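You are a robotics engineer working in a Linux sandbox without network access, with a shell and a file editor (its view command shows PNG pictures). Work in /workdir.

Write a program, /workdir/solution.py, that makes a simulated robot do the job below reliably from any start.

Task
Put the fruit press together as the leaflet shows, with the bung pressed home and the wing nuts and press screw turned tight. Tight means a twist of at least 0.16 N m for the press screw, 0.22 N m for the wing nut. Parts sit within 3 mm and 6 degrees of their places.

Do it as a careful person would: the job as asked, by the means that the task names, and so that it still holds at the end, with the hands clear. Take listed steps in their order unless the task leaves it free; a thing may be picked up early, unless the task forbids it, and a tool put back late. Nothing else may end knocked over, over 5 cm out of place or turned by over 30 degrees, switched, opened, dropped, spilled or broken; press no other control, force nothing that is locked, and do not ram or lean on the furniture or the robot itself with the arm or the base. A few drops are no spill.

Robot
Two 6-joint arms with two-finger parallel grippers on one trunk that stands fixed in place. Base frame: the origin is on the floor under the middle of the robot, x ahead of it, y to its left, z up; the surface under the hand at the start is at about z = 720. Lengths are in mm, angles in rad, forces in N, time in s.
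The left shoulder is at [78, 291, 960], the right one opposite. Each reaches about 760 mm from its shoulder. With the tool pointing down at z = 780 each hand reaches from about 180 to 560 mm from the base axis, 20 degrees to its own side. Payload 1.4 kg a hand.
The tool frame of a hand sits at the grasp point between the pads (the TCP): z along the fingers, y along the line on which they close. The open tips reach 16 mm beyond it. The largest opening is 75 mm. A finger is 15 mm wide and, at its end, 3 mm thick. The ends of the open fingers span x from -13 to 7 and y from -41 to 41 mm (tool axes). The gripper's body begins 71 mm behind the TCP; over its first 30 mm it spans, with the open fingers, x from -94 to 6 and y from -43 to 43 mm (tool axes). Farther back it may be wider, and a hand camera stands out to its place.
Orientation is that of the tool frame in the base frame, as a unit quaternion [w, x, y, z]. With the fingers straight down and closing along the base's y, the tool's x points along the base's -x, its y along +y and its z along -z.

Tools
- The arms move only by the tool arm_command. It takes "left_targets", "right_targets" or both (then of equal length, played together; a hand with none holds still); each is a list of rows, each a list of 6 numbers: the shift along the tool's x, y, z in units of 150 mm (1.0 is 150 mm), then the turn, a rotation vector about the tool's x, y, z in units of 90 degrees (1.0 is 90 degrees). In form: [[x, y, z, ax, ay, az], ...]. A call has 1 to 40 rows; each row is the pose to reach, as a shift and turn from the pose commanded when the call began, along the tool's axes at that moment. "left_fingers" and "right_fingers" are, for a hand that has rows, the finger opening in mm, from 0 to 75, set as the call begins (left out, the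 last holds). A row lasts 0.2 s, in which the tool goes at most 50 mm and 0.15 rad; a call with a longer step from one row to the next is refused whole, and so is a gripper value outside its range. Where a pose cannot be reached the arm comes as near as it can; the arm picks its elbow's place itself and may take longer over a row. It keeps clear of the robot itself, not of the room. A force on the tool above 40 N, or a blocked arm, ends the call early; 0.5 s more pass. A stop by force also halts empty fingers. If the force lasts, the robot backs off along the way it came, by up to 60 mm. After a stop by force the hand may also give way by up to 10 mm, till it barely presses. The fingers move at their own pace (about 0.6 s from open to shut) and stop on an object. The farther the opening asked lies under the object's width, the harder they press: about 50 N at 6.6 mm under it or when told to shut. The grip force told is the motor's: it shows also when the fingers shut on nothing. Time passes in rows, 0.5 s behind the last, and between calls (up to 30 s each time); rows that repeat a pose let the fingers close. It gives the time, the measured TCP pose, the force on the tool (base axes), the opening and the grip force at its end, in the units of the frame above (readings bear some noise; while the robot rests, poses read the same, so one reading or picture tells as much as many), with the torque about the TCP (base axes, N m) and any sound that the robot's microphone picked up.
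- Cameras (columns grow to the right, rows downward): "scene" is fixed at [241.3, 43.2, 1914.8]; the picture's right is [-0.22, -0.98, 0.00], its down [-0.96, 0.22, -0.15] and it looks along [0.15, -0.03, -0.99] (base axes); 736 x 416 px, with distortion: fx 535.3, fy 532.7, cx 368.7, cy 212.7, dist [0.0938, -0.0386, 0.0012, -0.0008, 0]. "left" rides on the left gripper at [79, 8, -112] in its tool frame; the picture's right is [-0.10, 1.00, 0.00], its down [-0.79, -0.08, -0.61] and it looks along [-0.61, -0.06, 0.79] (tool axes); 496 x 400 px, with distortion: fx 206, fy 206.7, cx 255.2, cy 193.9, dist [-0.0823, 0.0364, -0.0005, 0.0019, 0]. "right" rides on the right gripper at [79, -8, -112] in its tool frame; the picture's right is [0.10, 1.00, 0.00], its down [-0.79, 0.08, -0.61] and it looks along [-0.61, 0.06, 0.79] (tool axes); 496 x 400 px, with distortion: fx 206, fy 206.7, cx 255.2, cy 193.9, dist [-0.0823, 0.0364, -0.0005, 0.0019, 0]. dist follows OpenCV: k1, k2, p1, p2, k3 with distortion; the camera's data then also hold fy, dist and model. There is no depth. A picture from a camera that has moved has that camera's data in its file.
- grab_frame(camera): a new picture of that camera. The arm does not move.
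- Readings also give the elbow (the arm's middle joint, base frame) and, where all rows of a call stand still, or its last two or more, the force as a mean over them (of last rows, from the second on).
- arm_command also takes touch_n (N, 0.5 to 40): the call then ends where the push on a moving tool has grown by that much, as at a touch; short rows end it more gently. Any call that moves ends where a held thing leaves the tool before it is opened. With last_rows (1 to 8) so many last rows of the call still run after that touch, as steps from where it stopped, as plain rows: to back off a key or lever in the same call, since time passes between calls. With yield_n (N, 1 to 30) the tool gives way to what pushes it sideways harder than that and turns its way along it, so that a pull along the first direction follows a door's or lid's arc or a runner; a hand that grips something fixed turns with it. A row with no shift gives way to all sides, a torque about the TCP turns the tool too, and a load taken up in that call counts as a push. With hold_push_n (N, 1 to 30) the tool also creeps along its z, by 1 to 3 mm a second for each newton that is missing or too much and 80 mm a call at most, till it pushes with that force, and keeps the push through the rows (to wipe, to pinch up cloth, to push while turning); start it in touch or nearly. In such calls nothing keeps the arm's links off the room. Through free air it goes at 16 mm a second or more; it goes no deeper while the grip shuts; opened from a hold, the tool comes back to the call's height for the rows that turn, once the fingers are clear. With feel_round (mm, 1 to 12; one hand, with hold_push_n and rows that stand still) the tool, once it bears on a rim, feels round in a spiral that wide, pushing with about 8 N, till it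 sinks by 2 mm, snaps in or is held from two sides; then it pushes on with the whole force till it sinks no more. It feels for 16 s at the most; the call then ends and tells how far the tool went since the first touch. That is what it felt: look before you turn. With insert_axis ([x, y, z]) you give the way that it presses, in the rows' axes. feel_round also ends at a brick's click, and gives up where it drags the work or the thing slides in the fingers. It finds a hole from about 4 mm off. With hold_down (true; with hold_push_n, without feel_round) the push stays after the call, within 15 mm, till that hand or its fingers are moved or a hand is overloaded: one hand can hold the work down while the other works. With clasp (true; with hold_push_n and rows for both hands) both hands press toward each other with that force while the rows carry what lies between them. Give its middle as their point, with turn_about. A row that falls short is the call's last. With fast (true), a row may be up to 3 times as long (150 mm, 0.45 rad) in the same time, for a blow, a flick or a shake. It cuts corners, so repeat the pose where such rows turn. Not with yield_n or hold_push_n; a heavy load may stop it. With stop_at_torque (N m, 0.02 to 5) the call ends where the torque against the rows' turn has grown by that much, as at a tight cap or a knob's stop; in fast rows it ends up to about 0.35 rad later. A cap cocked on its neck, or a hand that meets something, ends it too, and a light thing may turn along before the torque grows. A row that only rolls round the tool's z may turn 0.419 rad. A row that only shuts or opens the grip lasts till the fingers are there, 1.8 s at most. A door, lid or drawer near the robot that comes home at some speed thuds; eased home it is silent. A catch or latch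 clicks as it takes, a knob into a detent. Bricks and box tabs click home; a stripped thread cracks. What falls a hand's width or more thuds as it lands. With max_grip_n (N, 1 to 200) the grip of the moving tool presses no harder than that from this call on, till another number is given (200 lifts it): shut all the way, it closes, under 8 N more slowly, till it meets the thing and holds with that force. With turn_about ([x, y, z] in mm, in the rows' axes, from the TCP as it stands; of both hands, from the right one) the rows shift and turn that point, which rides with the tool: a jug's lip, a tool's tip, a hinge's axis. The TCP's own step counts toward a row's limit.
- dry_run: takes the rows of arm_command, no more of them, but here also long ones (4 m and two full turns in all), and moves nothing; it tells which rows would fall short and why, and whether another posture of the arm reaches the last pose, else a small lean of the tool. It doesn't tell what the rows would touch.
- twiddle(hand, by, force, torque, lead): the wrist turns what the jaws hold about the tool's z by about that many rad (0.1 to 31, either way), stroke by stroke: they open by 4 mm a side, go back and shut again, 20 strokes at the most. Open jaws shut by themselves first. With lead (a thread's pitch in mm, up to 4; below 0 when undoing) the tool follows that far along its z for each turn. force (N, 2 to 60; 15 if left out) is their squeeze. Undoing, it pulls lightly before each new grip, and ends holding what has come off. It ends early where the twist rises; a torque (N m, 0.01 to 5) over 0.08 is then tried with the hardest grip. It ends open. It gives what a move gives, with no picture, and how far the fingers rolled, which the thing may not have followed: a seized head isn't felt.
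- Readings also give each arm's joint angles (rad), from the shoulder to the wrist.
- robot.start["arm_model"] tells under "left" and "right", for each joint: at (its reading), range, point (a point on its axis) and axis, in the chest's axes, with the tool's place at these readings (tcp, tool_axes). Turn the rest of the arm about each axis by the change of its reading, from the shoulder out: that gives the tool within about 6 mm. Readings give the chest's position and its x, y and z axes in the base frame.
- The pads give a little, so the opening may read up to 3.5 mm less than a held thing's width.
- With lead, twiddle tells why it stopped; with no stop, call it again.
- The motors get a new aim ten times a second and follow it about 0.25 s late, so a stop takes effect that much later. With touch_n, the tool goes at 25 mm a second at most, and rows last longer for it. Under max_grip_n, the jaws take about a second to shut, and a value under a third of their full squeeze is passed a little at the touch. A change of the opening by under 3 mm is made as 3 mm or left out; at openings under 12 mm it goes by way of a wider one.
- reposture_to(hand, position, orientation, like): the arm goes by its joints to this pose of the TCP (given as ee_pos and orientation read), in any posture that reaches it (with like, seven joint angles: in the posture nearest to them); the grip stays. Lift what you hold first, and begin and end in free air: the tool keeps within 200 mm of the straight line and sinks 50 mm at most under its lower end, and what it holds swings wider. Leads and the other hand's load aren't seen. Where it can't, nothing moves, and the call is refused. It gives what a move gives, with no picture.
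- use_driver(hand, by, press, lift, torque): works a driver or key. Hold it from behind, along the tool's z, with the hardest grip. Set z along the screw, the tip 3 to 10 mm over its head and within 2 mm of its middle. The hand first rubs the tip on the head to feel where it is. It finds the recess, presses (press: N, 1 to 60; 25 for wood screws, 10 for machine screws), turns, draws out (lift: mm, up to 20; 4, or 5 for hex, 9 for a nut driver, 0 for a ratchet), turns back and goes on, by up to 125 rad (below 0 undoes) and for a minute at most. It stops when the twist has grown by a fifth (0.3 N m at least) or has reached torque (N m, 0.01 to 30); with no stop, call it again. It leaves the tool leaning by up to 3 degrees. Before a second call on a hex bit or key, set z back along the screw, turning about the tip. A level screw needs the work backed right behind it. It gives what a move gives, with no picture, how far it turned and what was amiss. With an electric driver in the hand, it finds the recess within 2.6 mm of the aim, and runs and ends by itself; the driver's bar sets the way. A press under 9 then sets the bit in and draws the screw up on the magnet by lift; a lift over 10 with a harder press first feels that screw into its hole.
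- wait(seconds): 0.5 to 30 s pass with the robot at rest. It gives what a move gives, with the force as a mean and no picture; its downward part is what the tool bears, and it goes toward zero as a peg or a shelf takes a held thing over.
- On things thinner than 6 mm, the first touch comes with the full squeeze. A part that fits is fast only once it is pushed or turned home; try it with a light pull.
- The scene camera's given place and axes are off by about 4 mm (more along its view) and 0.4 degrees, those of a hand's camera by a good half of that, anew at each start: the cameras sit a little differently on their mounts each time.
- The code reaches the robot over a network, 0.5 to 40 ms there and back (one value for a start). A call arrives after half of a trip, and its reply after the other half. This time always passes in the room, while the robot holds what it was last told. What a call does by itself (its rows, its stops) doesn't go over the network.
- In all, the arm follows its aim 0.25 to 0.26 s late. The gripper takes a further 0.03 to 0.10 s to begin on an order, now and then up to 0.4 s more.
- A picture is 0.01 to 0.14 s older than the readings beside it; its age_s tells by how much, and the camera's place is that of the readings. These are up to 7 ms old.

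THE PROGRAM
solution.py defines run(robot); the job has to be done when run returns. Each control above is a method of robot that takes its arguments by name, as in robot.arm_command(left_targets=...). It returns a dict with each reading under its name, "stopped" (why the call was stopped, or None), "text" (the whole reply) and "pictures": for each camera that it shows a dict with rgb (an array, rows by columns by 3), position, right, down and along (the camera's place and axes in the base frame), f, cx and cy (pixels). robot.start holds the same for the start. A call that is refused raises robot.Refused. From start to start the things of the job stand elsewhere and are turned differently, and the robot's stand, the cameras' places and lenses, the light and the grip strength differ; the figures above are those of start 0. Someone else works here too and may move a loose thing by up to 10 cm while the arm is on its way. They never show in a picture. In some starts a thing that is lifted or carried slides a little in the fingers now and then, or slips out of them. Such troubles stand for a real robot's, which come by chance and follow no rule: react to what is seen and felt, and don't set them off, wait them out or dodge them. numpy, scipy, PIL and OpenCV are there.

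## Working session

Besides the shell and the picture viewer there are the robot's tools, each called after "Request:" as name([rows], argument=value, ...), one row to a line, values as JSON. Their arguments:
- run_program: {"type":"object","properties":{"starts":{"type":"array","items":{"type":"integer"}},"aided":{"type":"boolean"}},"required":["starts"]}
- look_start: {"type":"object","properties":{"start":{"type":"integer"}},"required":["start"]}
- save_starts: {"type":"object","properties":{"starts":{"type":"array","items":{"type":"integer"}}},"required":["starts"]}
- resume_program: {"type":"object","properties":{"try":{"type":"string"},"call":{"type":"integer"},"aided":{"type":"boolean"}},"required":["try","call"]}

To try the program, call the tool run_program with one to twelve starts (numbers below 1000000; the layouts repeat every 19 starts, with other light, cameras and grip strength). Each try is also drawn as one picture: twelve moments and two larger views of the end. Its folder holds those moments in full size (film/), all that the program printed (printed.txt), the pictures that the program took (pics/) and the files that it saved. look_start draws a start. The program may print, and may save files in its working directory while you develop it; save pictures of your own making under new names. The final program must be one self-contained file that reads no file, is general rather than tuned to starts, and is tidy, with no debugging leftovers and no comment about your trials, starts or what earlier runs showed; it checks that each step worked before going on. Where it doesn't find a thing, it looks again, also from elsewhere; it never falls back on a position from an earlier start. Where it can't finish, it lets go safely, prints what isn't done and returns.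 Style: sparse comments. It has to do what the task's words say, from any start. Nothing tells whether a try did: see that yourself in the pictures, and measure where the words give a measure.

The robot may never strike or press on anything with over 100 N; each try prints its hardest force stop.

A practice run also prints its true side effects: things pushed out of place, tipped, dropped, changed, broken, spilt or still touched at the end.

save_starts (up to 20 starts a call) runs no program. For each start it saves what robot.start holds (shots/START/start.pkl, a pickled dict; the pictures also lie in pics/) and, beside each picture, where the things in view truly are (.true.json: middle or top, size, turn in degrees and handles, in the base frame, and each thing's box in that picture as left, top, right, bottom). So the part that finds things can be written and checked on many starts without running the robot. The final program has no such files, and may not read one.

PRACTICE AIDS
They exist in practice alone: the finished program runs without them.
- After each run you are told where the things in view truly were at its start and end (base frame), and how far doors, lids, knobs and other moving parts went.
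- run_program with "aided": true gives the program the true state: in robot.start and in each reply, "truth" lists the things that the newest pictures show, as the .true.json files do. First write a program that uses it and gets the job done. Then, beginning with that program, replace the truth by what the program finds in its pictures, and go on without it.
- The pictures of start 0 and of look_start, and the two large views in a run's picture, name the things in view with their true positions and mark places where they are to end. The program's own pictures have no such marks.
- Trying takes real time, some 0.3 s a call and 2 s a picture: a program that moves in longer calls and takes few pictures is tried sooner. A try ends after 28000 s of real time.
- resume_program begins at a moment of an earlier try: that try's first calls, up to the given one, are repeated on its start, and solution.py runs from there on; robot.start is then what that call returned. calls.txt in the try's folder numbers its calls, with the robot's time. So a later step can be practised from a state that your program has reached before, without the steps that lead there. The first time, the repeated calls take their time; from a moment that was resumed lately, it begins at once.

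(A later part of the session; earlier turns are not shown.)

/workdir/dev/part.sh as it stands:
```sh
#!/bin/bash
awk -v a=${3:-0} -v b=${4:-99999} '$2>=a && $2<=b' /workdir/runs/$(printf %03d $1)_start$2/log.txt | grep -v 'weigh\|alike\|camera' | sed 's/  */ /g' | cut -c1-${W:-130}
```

```bash
cd /workdir; W=170 dev/part.sh 52 10 150 305; W=170 dev/part.sh 52 10 690 740
```

```text
81/21 153 PLACED strainer disc[494.4 60.0 745.4 yaw 0.1 slant 0.5] [ 0.17 0.31 -0.81 0.46 0.1 0. ] 0.76 91
81/21 153 PLACED strainer disc[494.1 59.8 751.0 yaw 0.1 slant 0.6] [-0.11 0.11 4.74 -0.6 0.16 0. ] 0.16 91
82/21 155 SAVE 1 strainer disc
82/21 155 plan basket cage 2.00 carries 1 left tilts (hd 55 tilt 35) (hd 45 tilt 35) width 18.10 to [494.2 59.6 746.2 yaw 90.1 slant 0.0]
84/22 160 spot basket cage[563.1 359.9 720.0 yaw 99.7 slant 0.0] 0.67 199 0.65
86/23 162 spot basket cage[563.4 360.3 719.9 yaw 99.8 slant 0.0] 0.59 272 0.70
87/23 165 at grasp [-0.35 -0.03 -1.21]
88/23 166 gap 16.60 18.10 [-0.53 -1.55 -1.61]
91/24 173 in hand [-0.34 -0.42 0.49 -0.12 0.33 0.33] 0.46 0.46 245
93/25 176 in hand [-0.1 0.17 -0.05 -0.1 -0.09 -0.03] 0.45 0.45 246
93/25 176 off [ 1.94 -3.98 2.51]
98/26 180 in hand [-0.18 -0.06 0.13 -0.02 0.07 0.06] 0.48 0.48 245
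98/26 180 off [ 1. -0.96 0.34]
99/26 182 settled [0.25 0.01 0.12]
100/26 184 lower 9.88 [ -0.95 0.18 -25.11] [-1.5 -0.2 5.6]
101/26 188 wiggle [ -0.43 0.06 -25.2 ] [ 3.1 -2.4 0.4]
102/26 192 wiggle [ -1.01 -0.76 -25.42] [ 2.6 -2.5 -1.2]
103/26 196 wiggle [ -0.46 -0.91 -24.49] [ 2.9 -2.6 0.3]
104/26 200 wiggle [ -0.66 -1.01 -24.57] [ 2.6 -1.5 0. ]
105/26 204 wiggle [ -0.5 -1.45 -24.57] [ 2.4 -1.6 1.2]
106/26 209 wiggle [ -1.67 -1.76 -25.82] [ 1.7 -2.2 0.5]
107/26 213 wiggle [ -1.38 -1.78 -25.82] [ 2.3 -2.2 0.7]
108/26 217 wiggle [ -0.92 -1.67 -25.81] [ 2.4 -1.2 -0.2]
108/26 217 FAILED the basket cage doesn't go in
109/26 219 plan basket cage 2.70 carries 1 left tilts (hd 45 tilt 36) (hd 45 tilt 35) width 18.60 to [494.2 59.6 746.2 yaw 90.1 slant 0.0]
111/27 221 in hand [ 0.04 -0.11 -0.06 0.01 -0.01 -0.08] 0.44 0.46 245
113/28 223 in hand [-0.08 0.11 -0.12 0.09 0.18 -0. ] 0.49 0.49 246
113/28 223 off [ 0.25 -0.26 1.24]
113/28 223 settled [ 0.25 -0.26 1.24]
114/28 226 lower 8.76 [ -1.44 1.1 -24.46] [-0.4 -0.2 7. ]
115/28 230 wiggle [ -0.78 0.24 -23.77] [ 2.2 -1.6 -1.4]
116/28 234 wiggle [ -0.9 0.22 -23.76] [ 1.9 -2.8 0.3]
117/28 238 wiggle [ -0.7 -0.79 -23.72] [ 2.5 -2.8 -0.7]
118/28 242 wiggle [ -1.32 -0.34 -24.56] [ 2.2 -2.1 0.5]
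119/28 246 wiggle [ -0.95 -1.4 -24.26] [ 2.4 -2.4 0.6]
120/28 250 wiggle [ -1.79 -1.23 -25.28] [ 2.5 -2.6 0.3]
121/28 254 wiggle [ -0.84 -2.24 -24.23] [ 2. -2.3 -1.3]
122/28 259 wiggle [ -1.02 -1.71 -24.69] [ 1.5 -0.6 -0.8]
122/28 259 FAILED the basket cage doesn't go in
123/28 261 plan basket cage 3.40 carries 1 left tilts (hd 46 tilt 36) (hd 45 tilt 36) width 18.90 to [494.2 59.6 746.2 yaw 90.1 slant 0.0]
125/29 262 in hand [ 0.13 0.05 0.66 0.28 0.21 -0.08] 0.45 0.45 246
127/30 265 in hand [ 0.2 0.28 0.04 0.11 0.1 -0.08] 0.48 0.48 246
127/30 265 off [-0.34 -0.1 0.81]
127/30 265 settled [-0.34 -0.1 0.81]
128/30 267 lower 9.19 [ -0.9 0.93 -23.69] [-0.4 0.1 7.9]
129/30 272 wiggle [ 0.02 0.22 -23.34] [ 1.9 -2.5 0.3]
130/30 276 wiggle [ -0.63 -0.44 -23.47] [ 2.1 -3.1 0. ]
131/30 280 wiggle [ -0.74 -0.72 -23.65] [ 1.4 -2.3 -0.7]
132/30 284 wiggle [ -0.94 -0.83 -23.49] [ 1.1 -2.4 1.3]
133/30 288 wiggle [ -0.89 -1.07 -23.62] [ 1.8 -1.7 1.8]
134/30 292 wiggle [ -1.3 -0.99 -24.74] [ 2.6 -1.7 -0.8]
135/30 296 wiggle [ -0.77 -2.13 -23.85] [ 2.6 -2.3 0.2]
136/30 301 wiggle [ -1.26 -1.8 -24.39] [ 1.8 -2.1 -0.5]
136/30 301 FAILED the basket cage doesn't go in
137/30 303 plan basket cage 4.10 carries 1 left tilts (hd 45 tilt 36) (hd 45 tilt 36) width 18.90 to [494.2 59.6 746.2 yaw 90.1 slant 0.0]
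139/31 304 in hand [-0.09 -0.13 0.19 0.02 0.15 0.06] 0.43 0.43 246
276/48 690 wiggle [ -0.1 0.16 -23.53] [ 1.2 -3.5 0.9]
277/48 694 wiggle [ -0.3 0.24 -24.3 ] [ 1.8 -2.5 0.1]
277/48 694 FAILED the basket cage doesn't go in
278/48 697 plan basket cage 10.40 carries 1 left tilts (hd 45 tilt 37) (hd 46 tilt 38) width 18.90 to [494.2 59.6 746.2 yaw 90.1 slant 0.0]
280/49 698 in hand [-0.08 -0.07 0.29 -0.01 0.11 -0.08] 0.44 0.43 245
282/50 701 in hand [ 0.19 0.26 0.02 0.1 0.09 -0.04] 0.44 0.44 244
282/50 701 off [ 0.56 1.29 -0.31]
286/50 706 settled [-0.74 -0.45 -0.49]
287/50 708 lower 10.49 [ -0.69 0.95 -23.77] [ 0. -1.3 9.1]
288/50 712 wiggle [ 0.32 0.91 -23.55] [ 2.8 -2.3 0.8]
289/50 716 wiggle [ -0.73 0.03 -24.35] [ 1.5 -3.2 0.5]
290/50 720 wiggle [ -0.47 -0.18 -23.6 ] [ 2.4 -2.2 1.3]
291/50 724 wiggle [ -0.1 -3.94 -17.9 ] [ 3. -2.2 -1.4]
292/50 726 lower -2 [ -3.87 0.67 -15.69] [-4.2 4.2 6.5]
293/50 730 wiggle [-0.98 -0.14 -7.68] [ 4.4 -4.1 -3. ]
294/50 732 lower -2 [-0.76 0.79 0.13] [0.9 0.6 0.5]
298/51 736 PLACED basket cage[494.6 59.5 746.0 yaw 90.0 slant 0.1] [-0.11 -0.41 -0.24 -0.06 0.07 -0.04] 0.56 241
298/51 736 PLACED basket cage[494.0 59.3 751.1 yaw 90.0 slant 0.0] [-0.38 0.2 4.84 -0.02 0.04 -0.07] 0.25 249
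299/51 738 SAVE 2 basket cage
299/51 738 SLOT 45.08
299/51 738 plan stave 2.80 carries 1 right tilts (hd 0 tilt 45) (hd 45 tilt 45) width 20 to [533.7 99.3 754.2 yaw 45.1 slant 0.0]
```

```bash
cd /workdir; cat src/c_shape.py
```

```text
# ---------------------------------------------------------------- the parts

class Part:
    """A part's edges for the cameras, its solids that hide things, its bulk and its holds."""

    def __init__(self, name, colour, period, face, weight=0.0):
        self.name, self.colour, self.period, self.weight = name, colour, period, weight
        self.points, self.tangents, self.cones, self.solids = [], [], [], []
        self.bulk, self.holds, self.pinches, self.twists, self.pitch = [], [], [], [], 0.0
        self.alike, self.telltale = [], np.zeros((0, 3))
        self.rests = [(np.eye(4), period, face)]
        self.frame = np.eye(4)

    def line(self, a, b, n):
        a, b = carry(self.frame, [a, b])
        self.points.append(a + np.outer(spaced(n), b - a))
        self.tangents.append(np.tile(unit(b - a), (n, 1)))

    def loop(self, corners, n):
        for a, b, k in zip(corners, np.roll(corners, -1, 0), np.resize(n, len(corners))):
            self.line(a, b, k)

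    def circle(self, z, r, n, x=0.0, y=0.0):
        ring = ngon(1, n, 0.1)
        self.points.append(carry(self.frame, at_height(ring * r + [x, y], z)))
        self.tangents.append(at_height(ring[:, ::-1] * [-1, 1], 0) @ self.frame[:3, :3].T)

    def solid(self, outline, z0, z1, top=None):
        top = outline if top is None else top
        self.solids.append(carry(self.frame, np.r_[at_height(outline, z0), at_height(top, z1)]))

    def prism(self, outline, z0, z1, around, upright):
        self.solid(outline, z0, z1)
        self.loop(at_height(outline, z0), around)
        self.loop(at_height(outline, z1), around)
        for corner in outline:
            self.line([*corner, z0], [*corner, z1], upright)

    def cone(self, z0, z1, r0, r1, n, x=0.0, y=0.0):
        self.solid(ngon(r0, 16) + [x, y], z0, z1, ngon(r1, 16) + [x, y])
        if n:
            self.cones.append((*carry(self.frame, [[x, y, z0], [x, y, z1]]), r0, r1, n))

    def box(self, w, h, z0, z1, x=0.0, y=0.0, corner=0.0, wall=1e3):
        centre = self.frame @ shift(x, y, (z0 + z1) / 2)
        self.bulk.append((centre, (w / 2, h / 2, (z1 - z0) / 2, corner, wall)))

    def drum(self, r, z0, z1, x=0.0, y=0.0, wall=1e3):
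        self.box(2 * r, 2 * r, z0, z1, x, y, r, wall)

    def rod(self, r, z0, z1, n, ends, x=0.0, y=0.0):
        self.cone(z0, z1, r, r, n, x, y)
        self.drum(r, z0, z1, x, y)
        for z, k in zip((z0, z1), ends):
            if k:
                self.circle(z, r, k, x, y)

    def slab(self, w, h, z0, z1, around, upright, x=0.0, y=0.0):
        self.prism(rect(w, h, x, y), z0, z1, around, upright)
        self.box(w, h, z0, z1, x, y)

    def hold(self, centre, yaws, width, cost=0.0):
        """The pads may close on centre, along each of these headings."""
        self.holds += [(self.frame @ pose(rz(yaw - 90), centre), width, cost) for yaw in yaws]

    def rest(self, R, period, face):
        """A way to lie on the table; face is the height at which it shows most."""
        corners = np.vstack(self.solids) @ R.T
        low, high = corners.min(0), corners.max(0)
        self.rests.append((pose(R, -np.r_[(low + high)[:2] / 2, low[2]]), period, face))

    def finish(self):
        self.points, self.tangents = np.vstack(self.points), np.vstack(self.tangents)
        self.planes = [np.unique(ConvexHull(v).equations.round(4), axis=0) for v in self.solids]
        self.centres = np.array([(v.min(0) + v.max(0)) / 2 for v in self.solids])
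        self.radii = np.array([np.linalg.norm(v - c, axis=1).max() for v, c in zip(self.solids, self.centres)])
        corners = np.vstack(self.solids)
        self.corners = corners[ConvexHull(corners).vertices]
        self.middle, self.halves = (corners.min(0) + corners.max(0)) / 2, np.ptp(corners, axis=0) / 2
        self.size = np.linalg.norm(corners - self.middle, axis=1).max()
        self.small, self.slim = bool(self.size < 30), np.sort(self.halves)[1] < 12
        rng, areas = np.random.default_rng(0), np.array([ConvexHull(v).area for v in self.solids])
        picks = rng.choice(len(areas), 60, p=areas / areas.sum())
        self.spots = np.array([rng.dirichlet(np.full(len(self.solids[k]), 0.15)) @ self.solids[k] for k in picks])
        return self

    def edges(self, eye):
        """Edge points and directions, with the outlines of round parts as seen from eye."""
        points, tangents = [self.points], [self.tangents]
        for a, b, r0, r1, n in self.cones:
            z = unit(b - a)
            height = (eye - a) @ z
            out = eye - a - height * z
            c = np.clip((r0 + (r1 - r0) * height / np.linalg.norm(b - a)) / np.linalg.norm(out), -1, 1)
            for side in (-1, 1):
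                radial = c * unit(out) + side * np.sqrt(1 - c * c) * np.cross(z, unit(out))
                p, q = a + r0 * radial, b + r1 * radial
                points.append(p + np.outer(spaced(n), q - p))
                tangents.append(np.tile(unit(q - p), (n, 1)))
        return np.vstack(points), np.vstack(tangents)

    def hides(self, eye, points):
        sight = points - eye
        near = pierced(sight, self.centres - eye, self.radii)
        hidden = np.zeros(len(points), bool)
        for k in np.flatnonzero(near.any(0)):
            rays, planes = np.flatnonzero(near[:, k] & ~hidden), self.planes[k]
            rate = sight[rays] @ planes[:, :3].T
            t = -(planes[:, :3] @ eye + planes[:, 3] + 0.3) / np.where(np.abs(rate) < 1e-9, 1e-9, rate)
            enter = np.where(rate <= -1e-9, t, 0).max(1, initial=0)
            hidden[rays] = enter < np.where(rate > -1e-9, t, 1).min(1, initial=1)
        return hidden


def pierced(sight, centres, radii):
    """Which lines of sight from the origin pass through which balls."""
    along = np.clip(unit(sight) @ centres.T, 0, np.linalg.norm(sight, axis=1)[:, None])
    return (centres ** 2).sum(1) + along * (along - 2 * unit(sight) @ centres.T) < radii ** 2


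FLOOR, SHOULDER, BEAM_TOP, STUD_TOP = 26.0, 154.0, 169.5, 188.0
POST, PIN, DRAIN = 100.0, 73.0, -76.4
SLOTS = [pose(rz(15 + 30 * k)) @ shift(56) for k in range(12)]
POCKETS = [shift(44 * i, 42 * j, 4) for i in (-1, 0, 1) for j in (1.5, 0.5, -0.5, -1.5)]
AROUND = np.arange(0, 180, 15)


def make_base():
    base = Part("base", "steel", 360, 30)
    base.rod(92.4, 19, FLOOR, 0, (48, 0))
    base.circle(37.5, 92.4, 48)
    base.circle(37.5, 88.7, 48)
    base.drum(92.4, 18, 37.5, wall=4)
    outer, inner = ngon(92.4, 24), ngon(88.7, 24)
    for k in range(24):
        base.solid(np.array([outer[k], outer[k - 1], inner[k], inner[k - 1]]), FLOOR, 37.5)
    base.circle(FLOOR, 6.5, 16, x=DRAIN)
    for y in (-PIN, 0, PIN):
        base.rod(3.1, FLOOR, FLOOR + 17, 3, (0, 0), y=y)
    for side in (-1, 1):
        base.rod(7, 16.5, SHOULDER, 16, (0, 8), y=side * POST)
        base.cone(SHOULDER, STUD_TOP - 4, 4, 4, 5, y=side * POST)
        base.cone(STUD_TOP - 4, STUD_TOP, 4, 2.5, 1, y=side * POST)
        base.circle(STUD_TOP, 2.5, 6, y=side * POST)
        base.drum(4, SHOULDER, STUD_TOP, y=side * POST)
        base.slab(46, 49.5, 0, 16.5, 6, 2, y=side * 94.75)
    base.slab(176, 41, 0, 15.5, [0, 6], 2)
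    return base.finish()


def make_leaflet():
    leaflet = Part("leaflet", "cream", 360, 0)
    leaflet.frame = pose(ry(30))
    leaflet.loop(np.array([[0, -210, 0], [0, 210, 0], [0, 210, 297], [0, -210, 297.0]]), [24, 16])
    for y, z in grid(np.arange(-175, 176, 70), [0, 100, 200]):
        leaflet.solid(rect(2, 76, 1, y), z - 4, z + 100)
    leaflet.box(60, 426, 0, 300, 28)
    return leaflet.finish()


def make_rack():
    rack = Part("rack", "brown", 180, 29)
    rack.slab(131.6, 175.7, 0, 29, 16, 3)
    return rack.finish()


def make_block():
    block = Part("block", "brown", 90, 45)
    block.slab(51.6, 51.6, 0, 50, 6, 5)
    block.circle(50, 7.3, 8)
    return block.finish()


def make_stave():
    stave = Part("stave", "wood", 180, 50)
    stave.slab(10, 20, 2, 96, [0, 2], 8)
    for z0, z1 in ((96, 98), (2, 0)):
        stave.solid(rect(10, 20), z0, z1, rect(7, 17))
        stave.loop(at_height(rect(7, 17), z1), [2, 5])
    stave.box(7, 17, 0, 98)
    stave.hold((0, 0, 88), [90], 20)
    stave.hold((0, 0, 88), [0], 10)
    for x in (-2.5, 2.5):
        stave.hold((x, 0, 86), [90], 20, 0.5)
    stave.rests = []
    stave.rest(ry(90), 180, 9)
    stave.rest(rx(90), 180, 15)
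    return stave.finish()


def make_beam():
    beam = Part("cross beam", "red", 180, 14, 2.6)
    beam.slab(232, 32, 0, 15.5, [24, 4], 2)
    beam.rod(14.1, 15.5, 26, 1, (0, 20))
    beam.circle(26, 7.2, 12)
    for x in (-POST, POST):
        beam.circle(15.5, 4.6, 12, x=x)
    beam.hold((0, 0, 10), [90], 32)
    beam.pinches = [(shift(x, 0, 10), 32, abs(x) / 50) for x in (-85, -65, -45, -25, 25, 45, 65, 85)]
    return beam.finish()


def make_cage():
    cage = Part("basket cage", "red", 180, 45, 2.6)
    slope = np.tan(np.radians(15))
    rib = np.array([[50.5, 10.7], [61.4, 10.7]])
    rib = np.r_[rib, (rib[::-1] * [1, -1]) @ rz(30)[:2, :2].T]
    for k in range(12):
        cage.frame = pose(rz(15 + 30 * k))
        for z0, z1 in ((0, 13), (59.7, 72)):
            cage.solid(rib, z0, z1)
            for a, b in ((47, 50.5), (61.4, 65.1)):
                cage.solid(np.array([[a, -a * slope], [a, a * slope], [b, b * slope], [b, -b * slope]]), z0, z1)
            for r, z in itertools.product((47, 65.1), (z0, z1)):
                cage.line([r, -r * slope, z], [r, r * slope, z], 2)
            cage.loop(at_height(rect(10.9, 21.4, 55.95), z1 - 0.5), [1, 2])
        if k % 3 == 2:
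            cage.prism(rib, 13, 59.7, 0, 4)
        cage.hold((56, 0, 66), [0], 18.1)
    cage.frame, cage.alike = np.eye(4), list(pose(rz([30, 60, 90, 120, 150])))
    cage.drum(66.5, 0, 72, wall=19.5)
    for x in (-PIN, PIN):
        cage.rod(9, 0, 6, 0, (12, 12), x=x)
        cage.circle(6, 4.5, 12, x=x)
    lug = at_height(ngon(6.8, 12)[[-3, -2, -1, 0, 1, 2, 3]] + [PIN, 0], 6.5)
    cage.telltale = np.r_[lug, lug * [-1, -1, 1]]
    return cage.finish()


def make_strainer():
    strainer = Part("strainer disc", "steel", 0, 4, 0.8)
    strainer.rod(45.3, 0, 3.4, 0, (0, 48))
    strainer.rod(17, 3.4, 20, 3, (20, 20))
    strainer.circle(20, 3.8, 10)
    strainer.hold((0, 0, 14), AROUND, 34)
    return strainer.finish()


def make_ram():
    ram = Part("press ram", "wood", 0, 15, 1.0)
    ram.rod(45.4, 0, 15.6, 2, (40, 40))
    ram.rod(14.8, 15.6, 88, 10, (0, 20))
    ram.hold((0, 0, 76), AROUND, 29.6)
    return ram.finish()


def make_bung():
    bung = Part("bung", "cream", 0, 12)
    profile = ((0, 4.8), (1.5, 6.1), (7.2, 6.1), (7.3, 9), (11, 9), (14.7, 7.2), (21.6, 7.2), (25.4, 9), (31.6, 9))
    for ((z0, r0), (z1, r1)), n in zip(zip(profile, profile[1:]), (0, 3, 0, 2, 2, 3, 2, 3)):
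        bung.cone(z0, z1, r0, r1, n)
    for z, r, n in ((0, 4.8, 10), (7.2, 9, 14), (31.6, 8.6, 14)):
        bung.circle(z, r, n)
    bung.drum(6.1, 0, 7.2)
    bung.drum(9, 7.2, 31.6)
    bung.hold((0, 0, 27.5), AROUND, 18)
    bung.rests, bung.alike = [], [pose(rx(180), z * UP) for z in (31.6, 38.8)]
    bung.rest(ry(90), 360, 11)
    return bung.finish()


def make_nut():
    nut = Part("wing nut", "brass", 180, 12)
    nut.rod(8.4, 0, 11, 3, (14, 14))
    nut.circle(0, 4.5, 8)
    nut.circle(11, 4.5, 8)
    wing = np.array([[9, 0.5], [20, 11], [20, 18], [17, 21], [12, 19.3], [7, 10.5]])
    for yaw in (0, 180):
        nut.frame = pose(rz(yaw) @ rx(90))
        nut.prism(wing, -1.8, 1.8, [5, 3, 2, 3, 4, 0], 0)
        nut.box(9, 16, -1.8, 1.8, 15.5, 13)
        nut.hold((0, 5.5, 5), [90], 11)
    nut.frame = np.eye(4)
    nut.hold((0, 0, 14.5), [0], 40)
    nut.alike = list(pose(rz([-30, -15, 15, 30])))
    nut.twists, nut.pitch = [(pose(rz(90), 15 * UP), 40), (shift(z=9), 16.8)], 1.25
    nut.rest(rx(125), 360, 9)
    nut.rest(rx(90), 360, 10)
    return nut.finish()


def make_screw():
    screw = Part("press screw", "black", 180, 96, 1.0)
    screw.rod(4.7, 0, 24, 8, (8, 0))
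    screw.rod(6, 24, 80, 6, (0, 0))
    screw.rod(10.8, 80, 102, 4, (16, 16))
    screw.hold((0, 0, 92), [90], 21.6)
    screw.hold((0, 0, 62), [0], 12, 3.0)
    screw.twists, screw.pitch = [(shift(z=92), 21.6)], 3.0
    for yaw in (0, 180):
        screw.frame = pose(rz(yaw) @ ry(90), (0, 0, 92.4))
        screw.rod(6.4, 10, 42, 8, (0, 10))
    screw.frame, screw.rests = np.eye(4), []
    screw.rest(rx(86), 360, 12)
    return screw.finish()


class Thing:
    """A part in the room. It may ride on another thing or in a hand."""

    def __init__(self, part, local=None, holder=None):
        self.part, self.local, self.holder = part, local, holder
        self.last_seen = self.last_place = None
        self.sought = False

    @property
    def found(self):
        return self.local is not None and (not isinstance(self.holder, Thing) or self.holder.found)

    @property
    def pose(self):
        return self.local if self.holder is None else self.holder.pose @ self.local

    @property
    def resting(self):
        """Its pose, or the one from which it was taken."""
        return Thing(self.part, *self.last_place).pose if isinstance(self.holder, Arm) else self.pose

    @property
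    def middle(self):
        return carry(self.pose, self.part.middle)

    @property
    def corners(self):
        return carry(self.pose, self.part.corners)

    def put(self, where, holder=None):
        self.holder = holder
        self.local = where if holder is None else inv(holder.pose) @ where

    def hand_to(self, holder, local):
        if not isinstance(self.holder, Arm):
            self.last_place = self.local, self.holder
        self.local, self.holder = local, holder

    def lose(self):
        self.last_seen, self.sought = self.middle, False
        self.hand_to(None, None)

    def rides(self, other):
        return self is other or isinstance(self.holder, Thing) and self.holder.rides(other)
```

```bash
cd /workdir/dev; python3 ov.py 52 10 2 2 24 25 26 29; cat ov.py raw.py
```

```text
import sys,cv2,glob,numpy as np
# ov.py RUN START cols scale n1 n2 ...  (optional crop via env C=x0,y0,x1,y1 in picture px)
import os
d=glob.glob('/workdir/runs/%03d_start%s'%(int(sys.argv[1]),sys.argv[2]))[0]; cols=int(sys.argv[3]); sc=float(sys.argv[4]); ims=[]
for n in sys.argv[5:]:
    a=cv2.imread(d+'/o%03d.jpg'%int(n))
    if os.environ.get('C'): x0,y0,x1,y1=[3*int(v) for v in os.environ['C'].split(',')]; a=a[y0:y1,x0:x1].copy(); cv2.putText(a,n,(3,30),0,1,(0,255,255),2)
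    ims.append(cv2.resize(a,None,fx=sc/3,fy=sc/3,interpolation=cv2.INTER_AREA))
h=max(i.shape[0] for i in ims); w=max(i.shape[1] for i in ims); ims=[np.pad(i,((0,h-i.shape[0]),(0,w-i.shape[1]),(0,0))) for i in ims]
while len(ims)%cols: ims.append(ims[0]*0)
cv2.imwrite('/workdir/tmp/a.png',np.vstack([np.hstack(ims[i:i+cols]) for i in range(0,len(ims),cols)]))
from lib import *
# raw.py RUN START cols scale n...
run,st,cols,sc=sys.argv[1],sys.argv[2],int(sys.argv[3]),float(sys.argv[4]); want=[int(a) for a in sys.argv[5:]]
first=int(open(folder(run,st)+'/log.txt').readline().split()[0].split('/')[1]) if os.environ.get('RES') else 0
n=first; ims={}
for name,k,r in tape(run,st)[1:]:
    if name=='grab_frame':
        n+=1
        if n in want:
            im=r['pictures'][k['camera']]['rgb'][:,:,::-1]
            if k['camera']!='scene': im=im[::-1,::-1]
            im=cv2.resize(np.ascontiguousarray(im),None,fx=sc,fy=sc,interpolation=cv2.INTER_CUBIC); cv2.putText(im,'%d %s'%(n,k['camera']),(3,18),0,.6,(0,255,255),1); ims[n]=im
sheet([ims[n] for n in want if n in ims],cols)
```

View /workdir/tmp/a.png

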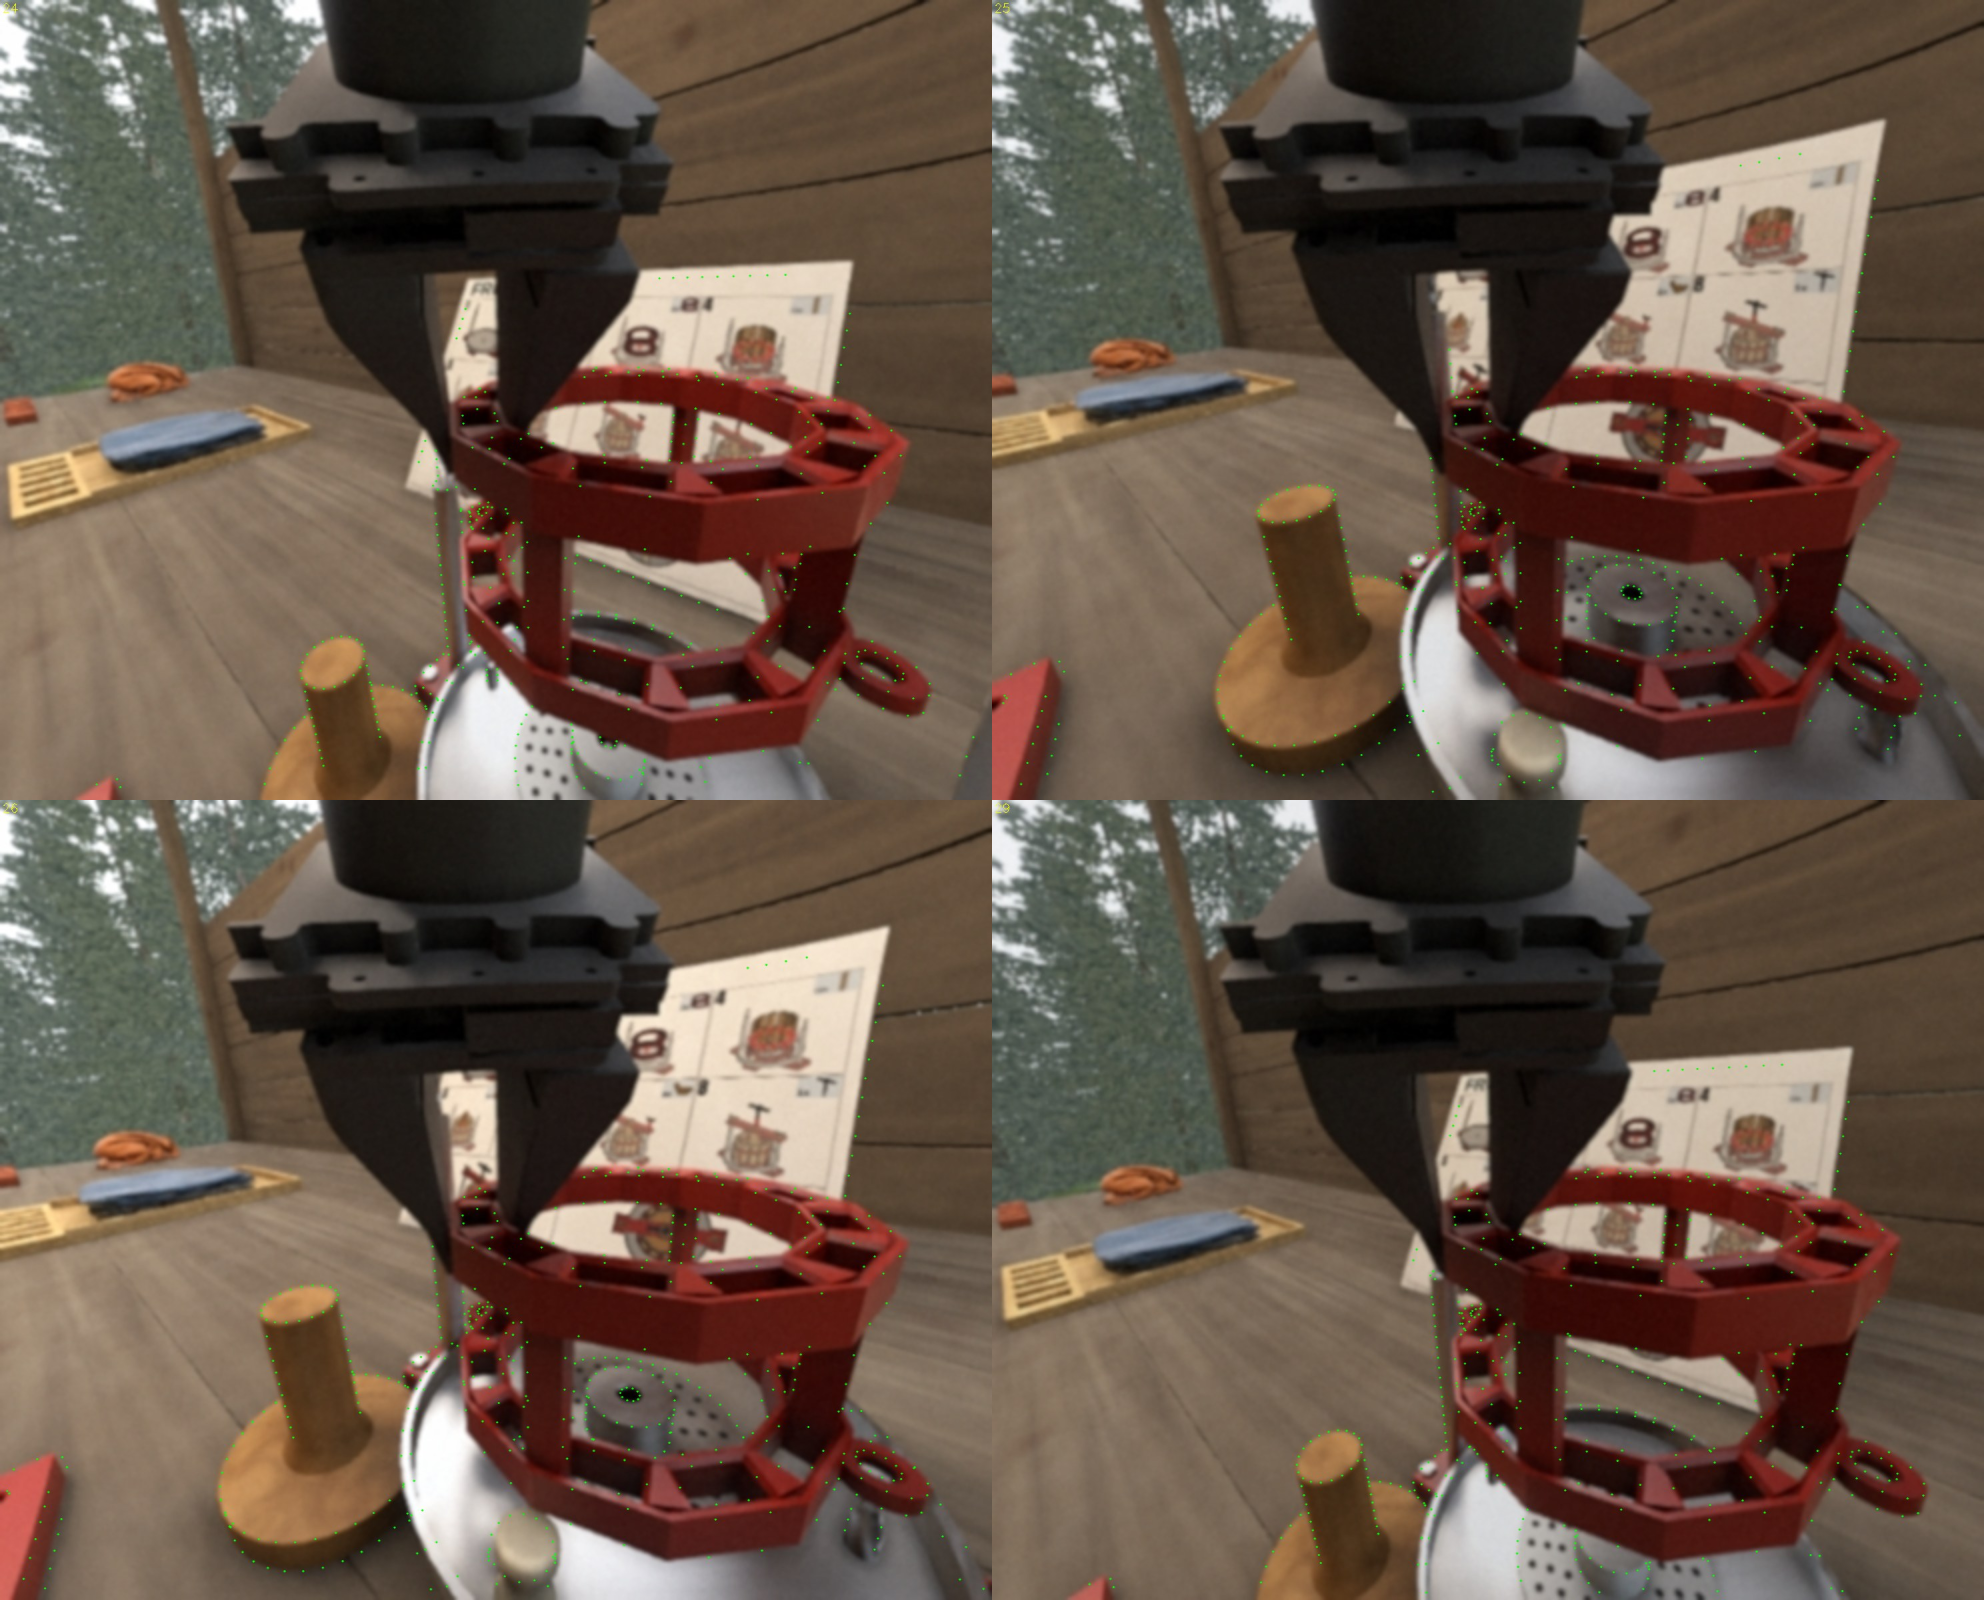

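```bash
cd /workdir/dev; C=100,100,400,400 python3 ov.py 52 11 2 3 76 77 78 79
```

```text
(no output)
```

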